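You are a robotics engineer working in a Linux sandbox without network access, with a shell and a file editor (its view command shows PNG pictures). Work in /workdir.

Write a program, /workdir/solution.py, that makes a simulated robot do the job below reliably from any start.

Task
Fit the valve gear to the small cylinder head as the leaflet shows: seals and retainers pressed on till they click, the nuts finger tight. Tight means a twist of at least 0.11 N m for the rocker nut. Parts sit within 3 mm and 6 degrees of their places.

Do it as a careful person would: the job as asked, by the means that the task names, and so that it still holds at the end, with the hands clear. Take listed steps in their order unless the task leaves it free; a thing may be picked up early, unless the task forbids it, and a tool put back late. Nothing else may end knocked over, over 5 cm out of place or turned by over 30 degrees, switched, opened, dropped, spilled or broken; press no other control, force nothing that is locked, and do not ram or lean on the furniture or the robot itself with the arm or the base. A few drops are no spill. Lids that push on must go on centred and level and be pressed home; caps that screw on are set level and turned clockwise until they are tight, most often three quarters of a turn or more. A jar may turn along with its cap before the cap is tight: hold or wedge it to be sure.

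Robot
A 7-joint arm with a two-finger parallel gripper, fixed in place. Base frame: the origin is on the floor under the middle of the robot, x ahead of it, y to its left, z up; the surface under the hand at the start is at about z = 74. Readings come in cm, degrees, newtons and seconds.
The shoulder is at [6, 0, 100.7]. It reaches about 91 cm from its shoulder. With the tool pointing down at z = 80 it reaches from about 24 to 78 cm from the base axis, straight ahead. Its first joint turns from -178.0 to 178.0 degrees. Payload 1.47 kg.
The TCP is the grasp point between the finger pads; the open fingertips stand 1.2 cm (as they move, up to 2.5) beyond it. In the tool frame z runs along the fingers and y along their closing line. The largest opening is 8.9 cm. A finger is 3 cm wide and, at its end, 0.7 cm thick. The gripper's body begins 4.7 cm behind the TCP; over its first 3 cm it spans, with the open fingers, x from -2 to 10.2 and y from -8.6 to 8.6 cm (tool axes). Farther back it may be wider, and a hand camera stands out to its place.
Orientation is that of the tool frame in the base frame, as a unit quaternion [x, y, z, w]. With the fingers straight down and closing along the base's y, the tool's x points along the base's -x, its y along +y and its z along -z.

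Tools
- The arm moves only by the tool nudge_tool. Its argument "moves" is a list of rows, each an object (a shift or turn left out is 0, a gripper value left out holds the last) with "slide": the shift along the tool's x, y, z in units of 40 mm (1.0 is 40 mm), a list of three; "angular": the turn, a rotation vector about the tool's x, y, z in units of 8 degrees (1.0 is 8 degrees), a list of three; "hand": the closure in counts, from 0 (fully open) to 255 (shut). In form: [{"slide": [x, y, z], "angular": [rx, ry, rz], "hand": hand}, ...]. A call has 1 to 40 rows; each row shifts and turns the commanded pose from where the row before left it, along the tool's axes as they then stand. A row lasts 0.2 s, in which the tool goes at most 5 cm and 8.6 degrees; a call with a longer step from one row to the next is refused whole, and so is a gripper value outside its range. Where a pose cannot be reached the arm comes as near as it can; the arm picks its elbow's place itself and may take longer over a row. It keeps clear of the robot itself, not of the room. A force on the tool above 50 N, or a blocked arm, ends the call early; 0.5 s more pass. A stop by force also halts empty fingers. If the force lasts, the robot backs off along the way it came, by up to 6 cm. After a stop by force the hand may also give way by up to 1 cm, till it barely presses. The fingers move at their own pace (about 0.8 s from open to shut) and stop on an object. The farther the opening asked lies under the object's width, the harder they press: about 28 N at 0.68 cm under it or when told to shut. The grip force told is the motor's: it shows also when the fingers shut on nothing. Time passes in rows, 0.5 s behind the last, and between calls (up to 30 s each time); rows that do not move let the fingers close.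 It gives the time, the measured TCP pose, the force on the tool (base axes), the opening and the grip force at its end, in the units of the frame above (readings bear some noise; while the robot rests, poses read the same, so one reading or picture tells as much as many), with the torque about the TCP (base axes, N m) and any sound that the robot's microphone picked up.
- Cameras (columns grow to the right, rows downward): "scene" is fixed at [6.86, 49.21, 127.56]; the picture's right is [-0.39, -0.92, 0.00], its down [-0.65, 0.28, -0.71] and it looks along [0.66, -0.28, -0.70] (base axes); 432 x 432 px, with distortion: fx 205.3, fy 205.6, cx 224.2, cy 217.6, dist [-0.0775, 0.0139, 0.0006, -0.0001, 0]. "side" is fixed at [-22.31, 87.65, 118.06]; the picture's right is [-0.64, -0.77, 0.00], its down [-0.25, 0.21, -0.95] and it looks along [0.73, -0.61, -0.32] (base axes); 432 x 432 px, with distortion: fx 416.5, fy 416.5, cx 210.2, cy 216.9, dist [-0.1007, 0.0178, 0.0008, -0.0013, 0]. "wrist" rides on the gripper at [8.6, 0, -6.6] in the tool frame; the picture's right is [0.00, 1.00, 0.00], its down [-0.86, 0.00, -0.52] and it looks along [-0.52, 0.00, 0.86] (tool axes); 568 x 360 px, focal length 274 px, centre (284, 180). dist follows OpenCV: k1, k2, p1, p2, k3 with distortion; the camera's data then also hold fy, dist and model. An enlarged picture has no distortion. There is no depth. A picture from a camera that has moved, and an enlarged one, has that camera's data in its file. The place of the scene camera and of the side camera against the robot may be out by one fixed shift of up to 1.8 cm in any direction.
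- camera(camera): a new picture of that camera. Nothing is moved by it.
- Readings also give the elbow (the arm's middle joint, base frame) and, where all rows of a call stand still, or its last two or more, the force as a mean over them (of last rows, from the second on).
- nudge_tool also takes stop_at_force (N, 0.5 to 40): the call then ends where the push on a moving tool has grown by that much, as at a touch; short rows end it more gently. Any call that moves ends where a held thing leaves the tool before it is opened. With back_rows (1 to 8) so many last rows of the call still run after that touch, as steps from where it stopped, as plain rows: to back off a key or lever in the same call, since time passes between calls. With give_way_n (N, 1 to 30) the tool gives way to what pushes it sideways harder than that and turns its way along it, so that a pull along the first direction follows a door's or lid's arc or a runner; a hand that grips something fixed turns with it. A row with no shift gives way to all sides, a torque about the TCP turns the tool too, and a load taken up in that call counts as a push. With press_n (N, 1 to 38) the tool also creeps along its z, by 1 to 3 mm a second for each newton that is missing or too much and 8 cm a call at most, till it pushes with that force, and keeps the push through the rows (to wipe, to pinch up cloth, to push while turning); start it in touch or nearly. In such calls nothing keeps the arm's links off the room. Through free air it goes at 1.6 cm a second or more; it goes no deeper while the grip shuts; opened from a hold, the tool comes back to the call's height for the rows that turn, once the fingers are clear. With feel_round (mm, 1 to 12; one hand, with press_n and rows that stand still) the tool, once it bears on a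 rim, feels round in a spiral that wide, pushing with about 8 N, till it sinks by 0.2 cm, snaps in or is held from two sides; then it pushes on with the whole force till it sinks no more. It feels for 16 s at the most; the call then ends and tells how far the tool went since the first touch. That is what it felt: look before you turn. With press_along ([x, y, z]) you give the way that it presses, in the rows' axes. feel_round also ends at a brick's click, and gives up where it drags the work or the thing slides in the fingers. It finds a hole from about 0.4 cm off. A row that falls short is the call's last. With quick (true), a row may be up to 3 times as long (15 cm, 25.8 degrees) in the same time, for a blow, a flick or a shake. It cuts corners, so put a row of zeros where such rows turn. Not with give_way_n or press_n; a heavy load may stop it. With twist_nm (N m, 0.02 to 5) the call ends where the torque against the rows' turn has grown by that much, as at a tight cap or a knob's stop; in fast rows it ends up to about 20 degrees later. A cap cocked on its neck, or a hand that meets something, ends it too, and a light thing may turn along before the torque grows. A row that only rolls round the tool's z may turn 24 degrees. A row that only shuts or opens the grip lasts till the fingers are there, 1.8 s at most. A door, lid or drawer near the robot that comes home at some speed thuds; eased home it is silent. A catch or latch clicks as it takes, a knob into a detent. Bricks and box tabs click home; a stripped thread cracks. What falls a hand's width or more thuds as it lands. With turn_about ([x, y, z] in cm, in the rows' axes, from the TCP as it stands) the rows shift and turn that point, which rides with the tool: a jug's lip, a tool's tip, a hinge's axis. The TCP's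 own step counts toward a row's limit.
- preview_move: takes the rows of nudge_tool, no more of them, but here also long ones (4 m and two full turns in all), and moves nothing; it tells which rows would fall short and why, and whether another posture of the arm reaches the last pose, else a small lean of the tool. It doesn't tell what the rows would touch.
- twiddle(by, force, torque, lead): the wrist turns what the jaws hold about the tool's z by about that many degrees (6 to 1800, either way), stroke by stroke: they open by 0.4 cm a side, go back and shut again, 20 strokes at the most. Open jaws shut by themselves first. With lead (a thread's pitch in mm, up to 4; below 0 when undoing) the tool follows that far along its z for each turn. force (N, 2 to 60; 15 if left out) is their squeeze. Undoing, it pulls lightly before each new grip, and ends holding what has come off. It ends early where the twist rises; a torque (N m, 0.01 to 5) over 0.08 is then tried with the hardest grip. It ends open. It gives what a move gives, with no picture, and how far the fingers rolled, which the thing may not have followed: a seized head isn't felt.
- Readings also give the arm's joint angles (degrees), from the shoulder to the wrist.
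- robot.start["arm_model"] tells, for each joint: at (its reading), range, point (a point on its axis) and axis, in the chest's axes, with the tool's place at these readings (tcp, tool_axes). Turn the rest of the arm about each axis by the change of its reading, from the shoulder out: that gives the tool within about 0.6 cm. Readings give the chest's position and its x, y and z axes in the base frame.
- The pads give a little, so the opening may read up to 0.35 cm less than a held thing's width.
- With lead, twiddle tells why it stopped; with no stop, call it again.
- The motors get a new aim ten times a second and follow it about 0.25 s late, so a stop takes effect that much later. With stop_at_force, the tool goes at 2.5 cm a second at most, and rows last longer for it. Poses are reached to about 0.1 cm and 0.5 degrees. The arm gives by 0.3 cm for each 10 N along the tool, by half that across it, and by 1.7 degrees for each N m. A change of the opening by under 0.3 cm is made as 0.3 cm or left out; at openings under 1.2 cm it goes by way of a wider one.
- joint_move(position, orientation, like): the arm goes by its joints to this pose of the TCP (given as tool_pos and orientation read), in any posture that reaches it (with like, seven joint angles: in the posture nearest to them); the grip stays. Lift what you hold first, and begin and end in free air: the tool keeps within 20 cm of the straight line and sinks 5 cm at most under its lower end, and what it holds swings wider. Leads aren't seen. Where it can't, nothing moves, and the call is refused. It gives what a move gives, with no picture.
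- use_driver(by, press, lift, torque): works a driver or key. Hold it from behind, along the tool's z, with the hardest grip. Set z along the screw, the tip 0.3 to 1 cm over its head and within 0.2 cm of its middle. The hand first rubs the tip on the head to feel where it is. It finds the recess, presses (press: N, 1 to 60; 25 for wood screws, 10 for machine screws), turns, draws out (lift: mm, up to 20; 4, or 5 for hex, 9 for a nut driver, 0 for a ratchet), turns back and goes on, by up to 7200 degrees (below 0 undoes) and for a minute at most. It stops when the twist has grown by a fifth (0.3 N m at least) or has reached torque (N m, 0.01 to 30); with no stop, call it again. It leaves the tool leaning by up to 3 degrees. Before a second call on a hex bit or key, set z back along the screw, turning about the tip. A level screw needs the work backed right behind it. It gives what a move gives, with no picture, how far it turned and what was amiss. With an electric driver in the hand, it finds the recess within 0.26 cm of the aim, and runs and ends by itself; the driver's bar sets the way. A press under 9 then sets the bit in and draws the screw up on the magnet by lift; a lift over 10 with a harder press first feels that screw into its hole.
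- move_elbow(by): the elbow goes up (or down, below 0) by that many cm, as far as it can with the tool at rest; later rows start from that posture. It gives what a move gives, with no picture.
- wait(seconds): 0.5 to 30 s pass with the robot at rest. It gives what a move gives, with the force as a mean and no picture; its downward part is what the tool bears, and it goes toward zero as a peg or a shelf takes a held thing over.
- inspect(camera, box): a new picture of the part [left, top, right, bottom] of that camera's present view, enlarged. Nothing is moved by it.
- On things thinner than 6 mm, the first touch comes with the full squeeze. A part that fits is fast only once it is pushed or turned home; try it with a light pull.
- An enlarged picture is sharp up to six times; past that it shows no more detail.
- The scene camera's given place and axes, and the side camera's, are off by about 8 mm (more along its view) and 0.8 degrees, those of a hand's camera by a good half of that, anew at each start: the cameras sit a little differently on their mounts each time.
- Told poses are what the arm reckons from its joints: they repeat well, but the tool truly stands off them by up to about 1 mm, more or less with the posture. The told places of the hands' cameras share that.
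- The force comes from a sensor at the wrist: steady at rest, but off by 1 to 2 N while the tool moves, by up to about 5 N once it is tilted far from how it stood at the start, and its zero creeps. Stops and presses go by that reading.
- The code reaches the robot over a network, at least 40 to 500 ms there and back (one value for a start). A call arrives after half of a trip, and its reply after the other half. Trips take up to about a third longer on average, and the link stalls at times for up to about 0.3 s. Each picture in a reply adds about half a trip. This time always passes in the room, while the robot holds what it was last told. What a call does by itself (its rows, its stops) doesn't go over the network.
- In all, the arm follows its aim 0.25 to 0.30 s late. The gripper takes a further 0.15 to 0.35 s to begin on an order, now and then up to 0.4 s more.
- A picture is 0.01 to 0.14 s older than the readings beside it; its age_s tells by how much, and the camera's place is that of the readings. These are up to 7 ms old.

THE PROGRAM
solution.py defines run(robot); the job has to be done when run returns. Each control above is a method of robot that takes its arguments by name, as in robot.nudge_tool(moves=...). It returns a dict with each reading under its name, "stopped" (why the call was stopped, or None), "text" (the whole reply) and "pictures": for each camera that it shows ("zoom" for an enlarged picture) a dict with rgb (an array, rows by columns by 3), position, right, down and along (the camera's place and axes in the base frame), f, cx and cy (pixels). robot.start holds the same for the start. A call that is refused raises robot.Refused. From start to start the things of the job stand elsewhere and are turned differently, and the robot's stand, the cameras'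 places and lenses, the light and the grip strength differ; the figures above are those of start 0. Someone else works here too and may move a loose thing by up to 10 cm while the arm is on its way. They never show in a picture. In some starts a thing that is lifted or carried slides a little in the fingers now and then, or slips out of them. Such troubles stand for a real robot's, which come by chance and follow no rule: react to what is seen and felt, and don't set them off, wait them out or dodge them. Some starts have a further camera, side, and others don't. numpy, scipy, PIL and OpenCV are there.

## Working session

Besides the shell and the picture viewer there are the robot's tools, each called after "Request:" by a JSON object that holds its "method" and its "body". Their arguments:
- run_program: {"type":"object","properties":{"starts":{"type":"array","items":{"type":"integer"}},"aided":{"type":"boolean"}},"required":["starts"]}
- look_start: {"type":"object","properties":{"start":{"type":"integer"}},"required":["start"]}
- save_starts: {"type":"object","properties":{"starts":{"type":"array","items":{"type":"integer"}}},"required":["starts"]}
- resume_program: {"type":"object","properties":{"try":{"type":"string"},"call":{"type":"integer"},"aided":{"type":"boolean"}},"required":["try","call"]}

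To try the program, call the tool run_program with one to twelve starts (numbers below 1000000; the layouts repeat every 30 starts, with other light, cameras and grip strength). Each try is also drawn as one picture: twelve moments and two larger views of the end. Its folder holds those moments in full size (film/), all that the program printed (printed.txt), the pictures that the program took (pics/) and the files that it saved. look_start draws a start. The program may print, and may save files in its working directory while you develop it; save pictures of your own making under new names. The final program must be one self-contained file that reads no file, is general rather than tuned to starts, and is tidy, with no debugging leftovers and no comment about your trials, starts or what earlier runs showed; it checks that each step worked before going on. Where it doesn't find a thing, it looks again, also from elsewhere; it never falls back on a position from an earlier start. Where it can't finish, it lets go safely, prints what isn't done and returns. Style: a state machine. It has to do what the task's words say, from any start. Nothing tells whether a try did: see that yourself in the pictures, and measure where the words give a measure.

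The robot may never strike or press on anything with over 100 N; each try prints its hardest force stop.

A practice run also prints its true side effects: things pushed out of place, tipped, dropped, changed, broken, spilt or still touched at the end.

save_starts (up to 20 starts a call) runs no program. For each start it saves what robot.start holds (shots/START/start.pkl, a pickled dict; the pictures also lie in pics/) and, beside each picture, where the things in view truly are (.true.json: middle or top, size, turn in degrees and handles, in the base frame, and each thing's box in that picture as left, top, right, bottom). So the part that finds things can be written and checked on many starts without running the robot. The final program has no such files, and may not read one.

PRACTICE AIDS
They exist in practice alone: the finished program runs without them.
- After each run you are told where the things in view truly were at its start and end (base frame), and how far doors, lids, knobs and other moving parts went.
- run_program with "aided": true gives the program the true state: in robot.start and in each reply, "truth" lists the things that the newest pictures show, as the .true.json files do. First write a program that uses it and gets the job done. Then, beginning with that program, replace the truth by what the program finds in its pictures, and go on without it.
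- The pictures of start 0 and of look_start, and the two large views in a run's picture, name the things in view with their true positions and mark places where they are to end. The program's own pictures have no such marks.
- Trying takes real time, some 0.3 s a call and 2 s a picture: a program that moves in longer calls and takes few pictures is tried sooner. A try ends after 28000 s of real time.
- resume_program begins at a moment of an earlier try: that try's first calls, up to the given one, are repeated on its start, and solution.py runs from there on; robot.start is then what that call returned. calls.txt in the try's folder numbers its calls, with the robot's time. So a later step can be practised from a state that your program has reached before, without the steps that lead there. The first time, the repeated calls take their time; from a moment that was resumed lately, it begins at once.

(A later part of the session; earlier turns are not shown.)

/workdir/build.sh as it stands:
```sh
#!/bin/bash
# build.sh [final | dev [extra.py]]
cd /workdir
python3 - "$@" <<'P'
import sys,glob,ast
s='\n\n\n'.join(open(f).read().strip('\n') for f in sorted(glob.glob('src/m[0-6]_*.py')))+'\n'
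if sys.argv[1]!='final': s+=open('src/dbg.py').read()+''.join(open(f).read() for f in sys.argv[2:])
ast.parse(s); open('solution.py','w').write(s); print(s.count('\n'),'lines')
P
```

```bash
cd /workdir && cat src/m4_scene.py
```

```text
# ---------------------------------------------------------------------------------------------
# What stands on the bench
# ---------------------------------------------------------------------------------------------

TRAY_FLOOR, TRAY_RIM, PEG_SEAT, PEG_TOP = BENCH_Z + np.array([0.8, 1.05, 1.27, 2.2])
PEG_RADII = {"blue": 0.9, "white": 0.45}
PEGS = {"blue": [(0.0, y, 0) for y in (-8.1, -2.7, 2.7, 8.1)], "white": [(5.2, y, 0) for y in (-8.1, -2.7, 2.7, 8.1)]}
BENCH_DEPTH = 56.0
DECK = box((-5.9, 5.9), (-12.7, 12.7), (0.0, 0.6))
CASTING = [box((-5.9, 5.9), (-12.7, 12.7), (-6.6, 0.0)), box((-6.2, 6.2), (-13.0, 13.0), (-6.6, -5.6)),
           *rim(5.9, 12.7, 0.6, 0.6)]


def patches(mask, least):
    """The connected patches of a mask that have at least so many pixels."""
    count, labels, stats, _ = cv2.connectedComponentsWithStats(mask.astype(np.uint8))
    return [labels == i for i in range(1, count) if stats[i, cv2.CC_STAT_AREA] >= least]


def tidy(mask, speck, gap):
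    """A mask without its specks and with its gaps closed; both sizes in pixels."""
    mask = cv2.morphologyEx(mask.astype(np.uint8), cv2.MORPH_OPEN, disc(speck))
    return ndimage.binary_fill_holes(cv2.morphologyEx(mask, cv2.MORPH_CLOSE, disc(gap), borderValue=0) | mask)


def plugged(mask, most):
    """A mask with its holes of up to so many pixels filled, so that a thin ring doesn't pass for specks."""
    _, labels, stats, _ = cv2.connectedComponentsWithStats(1 - cv2.dilate(mask.astype(np.uint8), disc(5)))
    holes = (stats[:, cv2.CC_STAT_AREA] <= most)[labels] & (labels > 0)
    return mask | ndimage.binary_dilation(holes, disc(7))


def trimmed(patch, thickness):
    """A patch without the spurs that shadows add to it; its corners stay."""
    core = cv2.morphologyEx(patch.astype(np.uint8), cv2.MORPH_OPEN, disc(thickness))
    body = patch & (cv2.dilate(core, disc(0.42 * thickness)) > 0)
    return body if body.sum() > 0.88 * patch.sum() else patch


class Scene:
    """The things on the bench, with the grasps that were `misses` and the spots that are `barred` to the arm.

    While a part is `missing`, loose parts are looked for on the head's deck too.
    """

    def __init__(self, head, bench, view):
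        self.head, self.bench = head, bench
        around = view.sample(view.rgb, level_grid(self.bench, (-16, 16), (-50, 50), 1.0)).reshape(-1, 3)
        self.bench_colour = np.median(around[around[:, 1] > np.maximum(1.15 * around[:, 0], 0.9 * around[:, 2])], 0)
        self.front, self.sides = -20.0, (-60.0, 60.0)
        self.trays, self.leaflet, self.parts, self.load = {}, None, [], None
        self.stacks, self.misses, self.barred, self.missing = [[] for _ in STATIONS], [], [], False

    def posts(self):
        """The valves and studs with what has been fitted to them."""
        hulls = []
        for y, stack in zip(STATIONS, self.stacks):
            hulls += [ring(0.95, (0, 2.5), 12, centre=(STEM_X, y)), ring(0.3, (0, STEM_TIP), 8, centre=(STEM_X, y)),
                      ring(1.3, (0, 5.2), 12, centre=(STUD_X, y)), ring(0.4, (0, STUD_TIP), 8, centre=(STUD_X, y))]
            hulls += [kind.hull + [kind.seat.x, y, kind.seat.z] for kind in stack]
        return [self.head.out(hull) for hull in hulls]

    def hidden(self, view):
        """The pixels in which no loose part can be made out."""
        top = self.bench.out(box((self.front + 0.1, self.front + BENCH_DEPTH), self.sides, [0]))
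        head = paint(view, map(self.head.out, CASTING), 0.15)
        bodies = self.posts() + [view.tool.out(box(*ranges)) for ranges in finger_boxes(view.width)]
        bodies += [self.leaflet.hull] if self.leaflet else []
        load = [] if self.load is None else [view.tool.out(self.load)]
        if self.missing:
            head &= ~paint(view, [self.head.out(DECK)], 0.2)
        return ~paint(view, [top]) | head | paint(view, bodies, 0.15) | paint(view, load, 0.6)

    def on_deck(self, point):
        return point[2] > DECK_Z - 1 and (np.abs(self.head.within(point))[:2] < DECK[-1, :2]).all()

    def tray_under(self, point, margin=0.0):
        inside = [tray for tray in self.trays.values()
                  if (np.abs(tray.frame.within(point))[:2] < TRAY.hull[-1, :2] + margin).all()]
        return inside[0] if inside else None

    def pegs(self, colour):
        return self.trays[colour].frame.out(PEGS[colour]) if colour in self.trays else np.zeros((0, 3))

    def foot(self, view, pixel, kind, stance):
        """Where a thing whose middle is seen at a pixel stands."""
        lift = np.ptp(kind.hull @ stance.axes[2]) / 2
        point = view.on_level(pixel, DECK_Z + lift)
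        if self.missing and self.on_deck(point):
            return point - lift * UP
        point = view.on_level(pixel, PEG_SEAT + lift)
        if kind is RETAINER and any(flat(point - peg) < 0.8 for peg in self.pegs("blue")):
            return point - lift * UP
        point = view.on_level(pixel, TRAY_FLOOR + lift)
        return (point if self.tray_under(point) else view.on_level(pixel, BENCH_Z + lift)) - lift * UP

    def on_rim(self, part):
        """Whether a part may be propped on a tray's rim or pins, or on what stands on the deck."""
        hull = part.hull
        if self.on_deck(part.frame.p):
            return True
        if any(self.tray_under(point, 0.15) for point in hull) and not all(self.tray_under(p, -0.5) for p in hull):
            return True
        outline = cv2.convexHull(hull[:, :2].astype(np.float32))
        return any(cv2.pointPolygonTest(outline, pin[:2].tolist(), True) > -0.3 for pin in self.pegs("white"))

    def find_furniture(self, views):
        """Measures the bench's edges, the trays and the leaflet in whole pictures."""
        masks = [colour_masks(view.rgb, self.bench_colour) for view in views]
        grid = level_grid(self.bench, (-30, 10), (-75, 75), 0.1)
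        green = np.max([view.sample(mask["bench"], grid) for view, mask in zip(views, masks)], axis=0) > 0.5
        rows, columns = np.flatnonzero(green.sum(axis=1) > 400), np.flatnonzero(green.sum(axis=0) > 60)
        if len(rows) and len(columns):
            self.front, self.sides = -30 + 0.1 * rows[0], (-75 + 0.1 * columns[0], -75 + 0.1 * columns[-1])
        self.trays, self.leaflet, found = {}, None, {}
        for view, mask in zip(views, masks):
            hidden = self.hidden(view)
            for colour in ("blue", "white"):
                for patch in patches(tidy(mask[colour] & ~hidden, 3, 1), 150 * view.scale(self.bench.p) ** 2):
                    outline = Outline(view, patch, hidden)
                    spots = self.bench.within(view.on_level(np.argwhere(patch)[:, ::-1], BENCH_Z))
                    kind, middle = (LEAFLET if colour == "white" and spots[:, 0].min() > 4 else TRAY), spots.mean(0)
                    if kind is LEAFLET:
                        outline.whole &= DIRECTIONS @ view.camera().R[:, :2].T @ -self.bench.R[:, 0] > 0.3
                    fit = fit_part(Part(kind, kind.stances[0], self.bench.shifted(self.bench.R @ middle)), [outline])
                    if outline.whole.mean() > 0.2:
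                        found.setdefault("leaflet" if kind is LEAFLET else colour, []).append((fit, outline))
        for name, fits in found.items():
            first = min(fits, key=lambda fit: fit[0].misfit - fit[1].whole.mean())[0]
            thing = fit_part(first, [outline for part, outline in fits if flat(part.frame.p - first.frame.p) < 3])
            if name == "leaflet":
                self.leaflet = thing
            else:
                self.trays[name] = thing

    def trays_moved(self, view):
        """Whether a view contradicts the known places of the trays."""
        masks = colour_masks(view.rgb, self.bench_colour)
        hulls = [tray.hull for tray in self.trays.values()]
        wrong = masks["bench"] & paint(view, hulls) | (masks["blue"] | masks["white"]) & ~paint(view, hulls)
        wrong &= ~self.hidden(view) & ~paint(view, [part.hull for part in self.parts], 0.5)
        scale = view.scale(view.on_level(view.size / 2, BENCH_Z))
        return tidy(wrong, 0.9 * scale, 1).sum() > 6 * scale ** 2

    def detect(self, view):
        """The loose parts in a view, each with its outline."""
        masks, hidden = colour_masks(view.rgb, self.bench_colour), self.hidden(view)
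        scale, found = view.scale(view.on_level(view.size / 2, BENCH_Z)), []
        if self.missing:
            holes = [self.head.out(hole + ring(radius, 0, 12)) for hole, radius in zip(HOLES, HOLE_RADII)]
            masks["dark"] &= ~paint(view, [self.head.out(DECK)], 0.2) | masks["black"] & ~paint(view, holes, 0.1)
        coloured = np.any([masks[colour] for colour in ("yellow", "red", "green", "white", "bench")], axis=0)
        masks["dark"] |= plugged(masks["dark"] & ~hidden, 5 * scale ** 2) & ~ndimage.binary_dilation(coloured, disc(7))
        for colour in ("yellow", "red", "green", "dark"):
            kinds = [kind for kind in KINDS if kind.colour == colour]
            mask = tidy(masks[colour] & ~hidden, 3 + 2 * (scale > 35), (0.55 if colour == "dark" else 0.35) * scale)
            for patch in patches(mask, 0.9 * scale ** 2):
                patch = trimmed(patch, 1.1 * scale) if colour == "dark" and scale > CLOSE_SCALE else patch
                near = cv2.dilate(patch.astype(np.uint8), disc(2.5 * scale)) > 0
                solid = ndimage.binary_fill_holes(patch | hidden & near) & ~hidden
                for part, outline in self.explain(view, patch, hidden, kinds):
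                    shape = paint(view, [part.hull])
                    if (shape & solid).sum() > 0.45 * shape.sum():
                        found.append((part, outline))
            hidden = hidden | paint(view, [part.hull for part, _ in found if part.kind in kinds], 0.05)
        return found

    def explain(self, view, patch, hidden, kinds):
        """Reads a patch as one part or, if that fits badly, as two that touch."""
        outline = Outline(view, patch, hidden)
        if outline.whole.mean() < 0.35:
            return []
        best = [(recognise(outline, kinds, self.foot), outline)]
        if best[0][0].misfit < 0.25:
            return best
        pixels = np.argwhere(patch)
        along = (pixels - pixels.mean(axis=0)) @ np.linalg.eigh(np.cov(pixels.T))[1][:, 1]
        for share in (25, 37, 50, 63, 75):
            half = np.zeros_like(patch)
            half[tuple(pixels[along < np.percentile(along, share)].T)] = True
            outlines = [Outline(view, one, hidden | patch & ~one) for one in (half, patch & ~half)]
            pair = [(recognise(outline, kinds, self.foot), outline) for outline in outlines]
            sizes = sum(min(part.stance.grips[0].width, 2 * part.kind.height) for part, _ in pair)
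            apart = pair[0][0].distance(pair[1][0]) > 0.4 * sizes
            if apart and sum(part.misfit + 0.1 for part, _ in pair) < sum(part.misfit + 0.1 for part, _ in best):
                best = pair
        return best

    def update(self, view):
        """Brings the list of loose parts in line with a view; gives what the view shows."""
        found, hidden = self.detect(view), self.hidden(view)
        for known in list(self.parts):
            same = [(part, outline) for part, outline in found if part.distance(known) < 1.4]
            if same and same[0][1].whole.mean() < 0.75 and known.misfit < 0.15 and same[0][1].matches(known.hull):
                found[found.index(same[0])] = known, same[0][1]
            elif same:
                same[0][0].tries = known.tries
            if same or (view.shows(known.hull).all() and view.sample(hidden, known.hull).mean() < 0.2):
                self.parts.remove(known)
        self.parts += [part for part, _ in found]
        return found

    def measure(self, view, part):
        """A coloured part fitted to the patch that a view shows in its place, or None."""
        scale, fingers = view.scale(part.middle), [view.tool.out(box(*ranges)) for ranges in finger_boxes(view.width)]
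        mask = tidy(colour_masks(view.rgb, self.bench_colour)[part.kind.colour], 3, 0.35 * scale)
        patch = mask & paint(view, [part.hull], 1.5)
        if patch.sum() < 0.3 * paint(view, [part.hull]).sum():
            return None
        return fit_part(part, [Outline(view, patch, paint(view, fingers, 0.15))])
```

```bash
cd /workdir && ./build.sh final && cp solution.py final_033.py && awk 'length>120' solution.py | wc -l && python3 -m pyflakes solution.py 2>&1 | head; grep -n "open(\|pickle\|truth\|print(" solution.py
```

```text
1795 lines
0
python3.13: No module named pyflakes
1349:            print(f"Setback: {setback}.")
1762:        print("The valve gear is fitted.")
1790:        print(f"Stopped, as {reason}." + (f" Not done: {left}." if left else ""))
```

```bash
cd /workdir && cat src/m2_head.py src/m3_parts.py
```

```text
# ---------------------------------------------------------------------------------------------
# Pictures, the cylinder head and the hand camera's true mounting
# ---------------------------------------------------------------------------------------------

PICTURE = np.array([568, 360])
FOCAL = 274.4

# The head's frame lies in the middle of its deck, x from the valves towards the studs.
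DECK_Z = BENCH_Z + 6.55
STATIONS = (-8.7, -2.9, 2.9, 8.7)
PORTS = ("EX", "IN", "IN", "EX")
STEM_X, STEM_TIP = -2.6, 5.8
STUD_X, STUD_TIP = 1.2, 7.8
HOLES = np.array([(-4.6, y, 0) for y in (-11.3, 0, 11.3)]
                 + [(4.6, y, 0) for y in (-11.3, -5.8, 0, 5.8, 11.3)]
                 + [(3.8, y, 0) for y in STATIONS])
HOLE_RADII = np.array([0.385] * 8 + [0.485] * 4)


def disc(diameter):
    size = max(1, int(diameter) // 2 * 2 + 1)
    return cv2.getStructuringElement(cv2.MORPH_ELLIPSE, (size, size))


class View:
    """A picture of the hand camera. `error` is the shared, estimated fault of its mounting."""

    def __init__(self, picture, tool, width, error):
        self.rgb = np.asarray(picture["rgb"])
        self.grey = self.rgb.astype(np.float32).mean(axis=2)
        self.logs = np.log(cv2.GaussianBlur(self.rgb.astype(np.float32), (0, 0), 0.8) + 10)
        self.size = np.array(self.grey.shape[::-1])
        self.f = float(picture["f"])
        self.centre = np.array([picture["cx"], picture["cy"]], float) - 0.5
        self.tool, self.width, self.error = tool, width, error

    def camera(self, error=None):
        error = self.error if error is None else error
        return self.tool @ CAMERA_MOUNT @ Pose(error[:3], turn(error[3:]))

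    def project(self, points, camera=None):
        local = (camera or self.camera()).within(points)
        return local[..., :2] / np.maximum(local[..., 2:], 0.5) * self.f + self.centre

    def on_level(self, pixels, z):
        """Where the rays through these pixels meet the height z."""
        camera, pixels = self.camera(), np.asarray(pixels, float)
        rays = np.concatenate([(pixels - self.centre) / self.f, np.ones_like(pixels[..., :1])], -1) @ camera.R.T
        return camera.p + rays * (z - camera.p[2]) / np.minimum(rays[..., 2:], -1e-3)

    def scale(self, point):
        """Pixels per cm at a point."""
        return self.f / max(self.camera().within(point)[2], 1.0)

    def shows(self, points, border=2):
        pixels = self.project(points)
        return np.all((pixels >= border) & (pixels <= self.size - 1 - border), axis=-1)

    def sample(self, image, points):
        """Values of an image (of this view's size) at points in space."""
        pixels = self.project(points).astype(np.float32)
        grid = pixels.reshape(-1, pixels.shape[-2], 2)
        values = cv2.remap(np.asarray(image, np.float32), grid[..., 0], grid[..., 1], cv2.INTER_LINEAR)
        return values.reshape(pixels.shape[:-1] + image.shape[2:])


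class Camera:
    """Takes pictures with the hand camera."""

    def __init__(self, robot, arm):
        self.robot, self.arm = robot, arm
        self.error = np.zeros(6)
        self.slants = []

    def view(self, point=None, half=0.0):
        """The whole picture, or an enlargement that reaches `half` cm above and below a point."""
        self.arm.settle()
        tool = self.arm.pose
        if point is None:
            picture = self.robot.camera(camera="wrist")["pictures"]["wrist"]
        else:
            local = (tool @ CAMERA_MOUNT).within(point)
            reach = np.clip(FOCAL * half / local[2] / PICTURE[1], 0.085, 0.5) * PICTURE
            middle = np.clip(local[:2] / local[2] * FOCAL + PICTURE / 2, reach, PICTURE - reach)
            frame = np.r_[middle - reach, middle + reach].tolist()
            picture = self.robot.inspect(camera="wrist", box=frame)["pictures"]["zoom"]
        # The camera's axes are told more finely than the tool's, but with a constant slant against them.
        axes = Rotation.from_matrix(np.column_stack([picture[axis] for axis in ("right", "down", "along")]))
        told = axes.as_matrix() @ CAMERA_MOUNT.R.T
        self.slants.append(told @ turn_between(tool.R, told))
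        return View(picture, Pose(tool.p, turn(-np.mean(self.slants, axis=0)) @ told), self.arm.width, self.error)


def level_grid(frame, x_range, y_range, step):
    """Points of a frame's x-y plane; the first index runs along x."""
    x, y = np.meshgrid(np.arange(*x_range, step), np.arange(*y_range, step), indexing="ij")
    return frame.out(np.stack([x, y, np.zeros_like(x)], -1))


def find_circle(view, frame, radius, reach, image=None):
    """The middle of a dark, round spot in a frame's x-y plane within `reach` of its origin, or None."""
    image = view.grey if image is None else image
    step, pixel = 0.05, 1 / view.scale(frame.p)
    half = radius + reach + 0.25
    patch = view.sample(image, level_grid(frame, (-half, half + 0.01), (-half, half + 0.01), step))
    spread = np.hypot(*np.mgrid[-1:1:2j * round(radius / step + 5) + 1j, -1:1:2j * round(radius / step + 5) + 1j])
    spread *= round(radius / step + 5) * step
    inner, outer = (spread < radius) & (spread > 0.4 * radius), (spread > radius) & (spread < radius + 0.2)
    contrast = cv2.matchTemplate(np.log(patch + 15), (outer / outer.sum() - inner / inner.sum()).astype(np.float32),
                                 cv2.TM_CCORR)
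    middle = (np.array(np.unravel_index(contrast.argmax(), contrast.shape)) + len(spread) // 2) * step - half
    angles = np.linspace(0, 2 * np.pi, 32, endpoint=False)
    spokes = np.column_stack([np.cos(angles), np.sin(angles)])
    span = max(0.12, 1.3 * pixel)
    radii = np.linspace(max(radius - span, 0.03), radius + span, 25)
    for _ in range(2):
        points = frame.out(np.pad(middle + spokes[:, None] * radii[:, None], ((0, 0), (0, 0), (0, 1))))
        if not view.shows(points).all():
            return None
        profiles = view.sample(image, points)
        rise = np.diff(profiles, axis=1)
        rise = np.maximum(rise - 0.5 * rise.max(axis=1, keepdims=True), 0) + 1e-9
        edges = rise @ (radii[1:] + radii[:-1]) / 2 / rise.sum(axis=1)
        good = profiles[:, 0] < 0.8 * profiles[:, -1]
        terms = np.column_stack([spokes, np.ones(len(spokes))])
        for _ in range(2):
            if good.mean() < 0.75:
                return None
            circle = np.linalg.lstsq(terms[good], edges[good], rcond=None)[0]
            good &= np.abs(terms @ circle - edges) < 0.025 + 0.3 * pixel
        middle = middle + circle[:2]
    if good.mean() < 0.75 or abs(circle[2] - radius) > 0.05 + 0.4 * pixel:
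        return None
    return frame.out([*middle, 0])


def guess_head(view, near, reach, swing):
    """The likeliest pose of the hole pattern within `reach` and `swing` of a pose, or None."""
    step, edge = 0.2, 64
    half = reach + edge * step
    grid = level_grid(Pose.level(*near.p[:2], DECK_Z, 0), (-half, half), (-half, half), step)
    deck = view.sample(view.grey, grid)
    around = cv2.morphologyEx(deck, cv2.MORPH_CLOSE, disc(1.5 / step))
    spots = np.clip(1 - deck / np.maximum(around, 20), 0, 0.5) * (around > 20)
    spots = cv2.dilate(cv2.GaussianBlur(spots, (0, 0), 1.0), disc(3)) - 1.5 * cv2.GaussianBlur(spots, (0, 0), 5.0)
    best, size = (1.2, None), len(spots) - 2 * edge
    for yaw in near.yaw + np.arange(-swing, swing + 0.1, 1.5):
        shifts = np.rint(HOLES @ turn([0, 0, yaw]).T / step).astype(int) + edge
        score = sum(spots[i:i + size, j:j + size] for i, j, _ in shifts)
        i, j = np.unravel_index(score.argmax(), score.shape)
        if score[i, j] > best[0]:
            best = score[i, j], Pose.level(*grid[i + edge, j + edge], yaw)
    return best[1]


def find_holes(view, head):
    """The numbers and pixels of the deck's holes that a view shows near their expected places."""
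    spots = {number: find_circle(view, head.shifted(head.R @ hole), radius, 0.4)
             for number, (hole, radius) in enumerate(zip(HOLES, HOLE_RADII)) if view.shows(head.out(hole))}
    numbers = [number for number, spot in spots.items() if spot is not None]
    return numbers, np.array([view.project(spots[number]) for number in numbers])


def fit_head(views, head, calibrate=False):
    """The head's pose from its holes, or None; `calibrate` also refines the camera's mounting."""
    error = views[0].error
    seen = []
    for view in views:
        holes = find_holes(view, head)
        if len(holes[0]) < 6:
            holes = max(holes, find_holes(view, guess_head(view, head, 3.0, 3.0) or head), key=lambda h: len(h[0]))
        if len(holes[0]) >= 3:
            seen.append((view, *holes))
    if len(seen) < (3 if calibrate else 1):
        return None

    def misfit(x):
        pose, mounting = Pose.level(*x[:4]), x[4:10] if calibrate else error
        rows = [(x[2:3] - DECK_Z) / 0.04]
        if calibrate:
            rows += [mounting[:3] / 0.5, mounting[3:] / 0.4, x[10:] / 0.03]
        for k, (view, numbers, pixels) in enumerate(seen):
            camera = view.camera(mounting).shifted(x[10 + 3 * k:13 + 3 * k] if calibrate else 0)
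            rows.append((view.project(pose.out(HOLES[numbers]), camera) - pixels).ravel() / 0.2)
        return np.concatenate(rows)

    start = np.r_[head.p, head.yaw, error, np.zeros(3 * len(seen))] if calibrate else np.r_[head.p, head.yaw]
    fit = least_squares(misfit, least_squares(misfit, start).x, loss="soft_l1", f_scale=2.0)
    head = Pose.level(*fit.x[:4])
    if calibrate:
        error[:] = fit.x[4:10]
    off = np.concatenate([np.linalg.norm(view.on_level(pixels, head.p[2]) - head.out(HOLES[numbers]), axis=1)
                          for view, numbers, pixels in seen])
    return head if np.percentile(off, 75) < 0.2 else None

# ---------------------------------------------------------------------------------------------
# The parts, and fitting their shapes to outlines in pictures
# ---------------------------------------------------------------------------------------------

@dataclass(eq=False)
class Grip:
    """A way to hold a resting part: the jaws' line as an angle in the part's level frame.

    If it `turns`, the part can be righted about that line; on `curved` sides the pads must reach below its middle.
    """
    angle: float
    width: float
    offset: float = 0.0
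    turns: bool = True
    curved: bool = False


@dataclass(eq=False)
class Stance:
    """A way to rest on a level surface; the look of the part repeats every `period` degrees of yaw.

    Turned by `swing` degrees and let go, the part falls into a stance that is nearer to upright.
    """
    name: str
    axes: np.ndarray
    period: float
    grips: list
    swing: float = 0.0


@dataclass
class Seat:
    """Where a part goes, in the head's frame: its post's x and tip, and the height of its lower end.

    It `waits` that much higher until it is pressed or screwed home. The fingertips hold it `lift` above its
    lower end and, `gap` apart, bear on its top face.
    """
    x: float
    tip: float
    z: float
    lift: float
    gap: float
    waits: float = 0.0
    clicks: bool = False

    @property
    def hover(self):
        """How high above its place the part is brought in."""
        return STUD_TIP + 3.0 - self.z


@dataclass(eq=False)
class Kind:
    """A sort of part. Its frame lies at the lower end of its bore, z up as it is to be fitted.

    `rims` are the radii of the round edges on its top face. A mark is (points, other points, their
    normal, whether the two look different); with `by_hue`, light and shade don't count for that.
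    A shape with hollows is also given as convex `pieces`.
    """
    name: str
    colour: str
    hull: np.ndarray
    stances: list
    seat: Seat = None
    rims: tuple = ()
    marks: tuple = ()
    pieces: tuple = ()
    by_hue: bool = False
    reversible: bool = False

    @property
    def height(self):
        return self.hull[:, 2].max()

    def nearest_stance(self, axes):
        """The stance into which a part with this orientation falls; from a balance it falls upright."""
        up = axes[2] if self is ROCKER else [-flat(axes[2]), 0, abs(axes[2, 2]) if self.reversible else axes[2, 2]]
        return max(self.stances, key=lambda stance: stance.axes[2] @ up + 0.05 * (stance.name == "up"))


UPRIGHT, LYING, INVERTED = np.eye(3), turn([0, 90, 0]), turn([180, 0, 0])


def all_round(width, step=15):
    return [Grip(angle, width) for angle in range(0, 180, step)]


def seal(colour):
    return Kind(colour + " seal", colour, np.r_[ring(0.77, (0, 0.85)), ring(0.7, 1.35)],
                [Stance("up", UPRIGHT, 0, all_round(1.55)), Stance("down", INVERTED, 0, all_round(1.55), 85),
                 Stance("side", LYING, 360, [Grip(90, 1.55, curved=True), Grip(0, 1.35, turns=False)], 72)],
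                Seat(STEM_X, STEM_TIP, 1.05, lift=0.15, gap=0.92, waits=0.12, clicks=True),
                rims=(0.71, 0.33),
                marks=[(ring(0.6, 1.35, 12), ring(0.45, 1.35, 12), UP, False),
                       (ring(0.66, 0, 12), ring(0.45, 0, 12), -UP, True)]
                + [([0.77 * side + 0.65 * UP], [0.77 * side + z * UP], side, z < 0.5)
                   for side in ring(1.0, 0, 12) for z in (0.3, 1.05)])


def rocker():
    def bar(*sections):
        return np.concatenate([box([x], (-half, half), (low, high)) for x, half, low, high in sections])

    pieces = (ring(1.05, (0, 1.6)), bar((0.7, 0.72, 0.2, 1.57), (3.03, 0.63, 0.42, 1.48)),
              bar((-0.7, 0.72, 0.3, 1.57), (-2.2, 0.68, 0.43, 1.53), (-4.37, 0.61, 0.62, 1.22)),
              bar((-3.25, 0.58, 0.23, 0.7), (-4.35, 0.58, 0.27, 0.7)))
    level = [Grip(90, 2.15, turns=False), Grip(0, 7.4, -0.67)]
    faces = [(1.4 * UP, UP), (0.3 * UP, -UP)] + [(0.9 * UP + 0.65 * heading(a), heading(a)) for a in (90, -90)]
    return Kind("rocker arm", "red", np.concatenate(pieces),
                [Stance("up", UPRIGHT, 360, level), Stance("down", INVERTED, 360, level, 85)]
                + [Stance("side", turn([side, 0, 0]), 360, [Grip(90, 1.6, turns=False), level[1]], 75)
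                   for side in (90, -90)],
                Seat(STUD_X, STUD_TIP, 5.25, lift=0.3, gap=1.2),
                rims=(1.06, 0.45), pieces=pieces, by_hue=True,
                marks=[([spot + [1.6, 0, 0]], [spot + [x, 0, 0]], normal, x > 0 and normal is UP)
                       for spot, normal in faces for x in (2.55, -3.85)])


GREEN_SEAL, YELLOW_SEAL, ROCKER = seal("green"), seal("yellow"), rocker()
SPRING = Kind("spring", "dark", np.r_[ring(1.27, (0.2, 4.2)), ring(1.0, (0, 4.4))],
              [Stance("up", UPRIGHT, 0, all_round(2.6)),
               Stance("side", LYING, 180, [Grip(90, 2.6, curved=True), Grip(0, 4.4, turns=False)], 82)],
              Seat(STEM_X, STEM_TIP, 0.05, lift=2.0, gap=1.2), reversible=True)
RETAINER = Kind("retainer", "yellow", np.r_[ring(0.9, 0), ring(1.33, (0.7, 0.9))],
                [Stance("up", UPRIGHT, 0, all_round(2.7)), Stance("down", INVERTED, 0, all_round(2.7), 85),
                 Stance("side", LYING, 360, [Grip(90, 2.7, curved=True), Grip(0, 0.9, turns=False)], 72)],
                Seat(STEM_X, STEM_TIP, 4.15, lift=0.2, gap=1.2, waits=0.12, clicks=True),
                rims=(1.33, 0.58), by_hue=True,
                marks=[(ring(0.78, z, 12), ring(0.46, z, 12), normal, z > 0) for z, normal in ((0.9, UP), (0, -UP))])
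NUT = Kind("nut", "dark", ring(0.91, (0, 2.0), 6, 30),
           [Stance("up", UPRIGHT, 60, all_round(1.6, 60)),
            Stance("side", LYING, 180, [Grip(90, 1.85, curved=True), Grip(0, 2.0, turns=False)], 74)],
           Seat(STUD_X, STUD_TIP, 6.85, lift=0.5, gap=1.2, waits=0.75),
           rims=(0.4,), reversible=True,
           marks=[(ring(0.62, z, 6), ring(0.2, z, 6), normal, True) for z, normal in ((2.0, UP), (0, -UP))]
           + [([0.8 * side + z * UP], [0.8 * side + UP], side, False) for side in ring(1.0, 0, 6) for z in (0.3, 1.7)])
KINDS = (GREEN_SEAL, YELLOW_SEAL, SPRING, RETAINER, ROCKER, NUT)
TRAY = Kind("tray", "", box((-9.15, 9.15), (-11.25, 11.25), (0.0, 1.05)), [Stance("up", UPRIGHT, 180, [])])
LEAFLET = Kind("leaflet", "", np.r_[box((0, 26), (-21.1, 21.1), [0]), box([12.6], (-21.1, 21.1), [27])],
               [Stance("up", UPRIGHT, 180, [])])


@dataclass(eq=False)
class Part:
    """A thing at rest, `sure` once seen whole from close by; `frame` is level, on its support under its middle."""
    kind: Kind
    stance: Stance
    frame: Pose
    misfit: float = 0.0
    sure: bool = False
    tries: int = 0

    @property
    def pose(self):
        axes = self.stance.axes
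        middle = axes @ UP * self.kind.height / 2
        return self.frame @ Pose(-middle * [1, 1, 0] - UP * (self.kind.hull @ axes[2]).min(), axes)

    @property
    def hull(self):
        return self.pose.out(self.kind.hull)

    @property
    def middle(self):
        return self.pose.out(UP * self.kind.height / 2)

    def at(self, frame):
        return Part(self.kind, self.stance, frame, self.misfit, self.sure, self.tries)

    def distance(self, other):
        """How far apart two parts are, end for end or not; infinite if their colours differ."""
        mine, theirs = (part.hull.min(axis=0) + part.hull.max(axis=0) for part in (self, other))
        return flat(mine - theirs) / 2 if self.kind.colour == other.kind.colour else np.inf


def colour_masks(rgb, bench_colour):
    """Which pixels have which colour, judged against the bench's so that light and cast drop out."""
    logs = np.log(cv2.GaussianBlur(rgb.astype(np.float32), (0, 0), 0.9) + 6) - np.log(bench_colour + 6)
    red, blue, light = logs[..., 0] - logs[..., 1], logs[..., 2] - logs[..., 1], logs.mean(axis=2)
    masks = {"green": (red < -0.28) & (blue < -0.12),
             "yellow": ((red > np.interp(light, (-0.5, -0.3), (0.1, 0.2))) & (red < 0.75)
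                        & (blue < np.interp(light, (-0.5, -0.3, 0.3, 0.7), (-0.14, -0.33, -0.33, -0.1)))),
             "red": (red > 0.55) & (blue > -0.33),
             "blue": (blue > 0.38) & (red < 0.1),
             "white": (np.abs(red - 0.27) < 0.1) & (np.abs(blue - 0.07) < 0.09) & (light > -0.3),
             "bench": np.hypot(red, blue) < 0.13,
             "black": light < -0.5}
    seam = ndimage.binary_dilation(masks["blue"], disc(7)) & ndimage.binary_dilation(masks["bench"], disc(7))
    masks["dark"] = ((blue > np.interp(light, (-0.9, -0.3), (0.06, 0.165))) & (blue < 0.36) & (light < 0.3)
                     & (red > np.interp(light, (-1.2, -0.7), (-0.2, 0.08))) & (red < 0.36) & ~(seam & (red < 0.08)))
    return masks


def paint(view, hulls, margin=0.0):
    """The mask of a view's pixels that convex bodies cover, widened by a margin."""
    mask, camera = np.zeros(view.size[::-1], np.uint8), view.camera()
    for hull in hulls:
        depths = camera.within(hull)[:, 2] - 3.0
        ahead, behind = np.flatnonzero(depths > 0), np.flatnonzero(depths <= 0)
        cuts = [hull[a] + (hull[b] - hull[a]) * depths[a] / (depths[a] - depths[b]) for a in ahead for b in behind]
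        if len(ahead):
            pixels = view.project([*hull[ahead], *cuts], camera)
            corners = cv2.convexHull(pixels.astype(np.float32)).round().astype(np.int32)
            cv2.fillConvexPoly(mask, corners, 1)
            if margin:
                cv2.polylines(mask, [corners], True, 1, max(1, round(2 * margin * view.f / (3.0 + depths.max()))))
    return mask > 0


DIRECTIONS = ring(1.0, 0, 36)[:, :2]
CLOSE_SCALE = 18.0


class Outline:
    """How far a patch of a picture reaches in each direction, and where it may go on unseen."""

    def __init__(self, view, patch, hidden):
        edge = np.concatenate(cv2.findContours(patch.astype(np.uint8), cv2.RETR_EXTERNAL, cv2.CHAIN_APPROX_NONE)[0])
        edge = edge[:, 0]
        reach = edge @ DIRECTIONS.T
        cut = cv2.dilate(hidden.astype(np.uint8), disc(5), borderValue=1)[edge[:, 1], edge[:, 0]] > 0
        self.view, self.patch, self.hidden = view, patch, hidden
        self.middle = (edge.min(axis=0) + edge.max(axis=0)) / 2
        self.reach = reach.max(axis=0) + 0.3
        self.whole = reach[cut].max(axis=0, initial=-np.inf) < self.reach - 1.3
        self.camera = view.camera()

    def misfit(self, hull):
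        """By how many cm a body's outline overshoots this one in each direction."""
        over = (self.view.project(hull, self.camera) @ DIRECTIONS.T).max(axis=0) - self.reach
        return np.where(self.whole, over, np.minimum(over, 0)) * self.camera.within(hull[0])[2] / self.view.f

    def matches(self, hull):
        return np.abs(self.misfit(hull)).max() < 0.35


def fit_part(part, outlines, give=0.03):
    """The part moved so that it matches the outlines; its height may change by about `give`."""
    shape = part.frame.within(part.hull)

    def frame(x):
        return Pose.level(*(part.frame.p + x[:3]), part.frame.yaw + 20 * x[3] * bool(part.stance.period))

    def misfit(x):
        hull = frame(x).out(shape)
        return np.concatenate([outline.misfit(hull) for outline in outlines] + [x * [0.005, 0.005, 0.1 / give, 0.005]])

    fit = least_squares(misfit, np.zeros(4), loss="soft_l1", f_scale=0.08, ftol=1e-3, xtol=1e-3, max_nfev=25)
    fitted = part.at(frame(fit.x))
    fitted.sure = any(one.view.scale(part.frame.p) > CLOSE_SCALE and one.whole.mean() > 0.75 for one in outlines)
    fitted.misfit = float(np.sqrt(np.sum(fit.fun ** 2) / max(sum(outline.whole.sum() for outline in outlines), 1)))
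    return fitted


def wrong_marks(part, view):
    """The share of the part's visible marks that a view contradicts."""
    pose, votes = part.pose, []
    sight = view.camera().p - part.middle
    for points, others, normal, differs in part.kind.marks:
        points, others = pose.out(points), pose.out(others)
        if pose.R @ normal @ sight > 0.7 * norm(sight) and view.shows(np.r_[points, others]).all():
            change = view.sample(view.logs, points) - view.sample(view.logs, others)
            contrast = np.ptp(change, axis=1) / 2 if part.kind.by_hue else np.abs(change).max(axis=1)
            votes.append(abs(np.clip(contrast / 0.25 - 0.4, 0, 1).mean() - differs))
    return float(np.mean(votes)) if votes else 0.25


def wrong_area(part, outline):
    """The share of a part's area by which its pieces and a patch differ."""
    if not part.kind.pieces:
        return 0.0
    shape = paint(outline.view, [part.pose.out(piece) for piece in part.kind.pieces])
    return ((shape ^ outline.patch) & ~outline.hidden).sum() / max(shape.sum(), 1)


def find_top(view, pose, kind, reach):
    """The pose shifted sideways so that the rims of the top face lie on a view's edges, and how strong these are."""
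    step = 0.025
    span, edge = round(reach / step), round(max(kind.rims) / step) + 4
    half = (span + edge + 0.5) * step
    top = pose.shifted(pose.R[:, 2] * kind.height)
    patch = view.sample(view.logs, level_grid(top, (step / 2 - half, half), (step / 2 - half, half), step))
    slopes = np.gradient(cv2.GaussianBlur(patch, (0, 0), 1.0), step, axis=(0, 1))
    score = np.zeros((2 * span + 1, 2 * span + 1))
    for radius, (x, y, _) in itertools.product(kind.rims, ring(1.0, 0, 48)):
        i, j = edge + round(radius * x / step), edge + round(radius * y / step)
        window = np.s_[i:i + len(score), j:j + len(score)]
        score += np.sqrt(np.abs(slopes[0][window] * x + slopes[1][window] * y).max(axis=2)) / 48 / len(kind.rims)
    peak = np.array(np.unravel_index(cv2.GaussianBlur(score, (0, 0), 1.0).argmax(), score.shape))
    return pose.shifted(pose.R[:, :2] @ (peak - span) * step), float(score.max() / np.median(score))


def recognise(outline, kinds, support):
    """The part of one of these kinds that explains an outline best; `support` gives a ray's foot."""
    view, fits = outline.view, []
    for kind in kinds:
        for stance in kind.stances:
            foot = support(view, outline.middle, kind, stance)
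            for yaw in np.arange(0, max(stance.period, 1), 30 if stance.period <= 60 else 60):
                fits.append(fit_part(Part(kind, stance, Pose.level(*foot, yaw)), [outline]))
    least = min(part.misfit for part in fits)
    return min((part for part in fits if part.misfit < least + 0.15),
               key=lambda part: part.misfit + 0.2 * wrong_marks(part, view) + 0.5 * wrong_area(part, outline))
```

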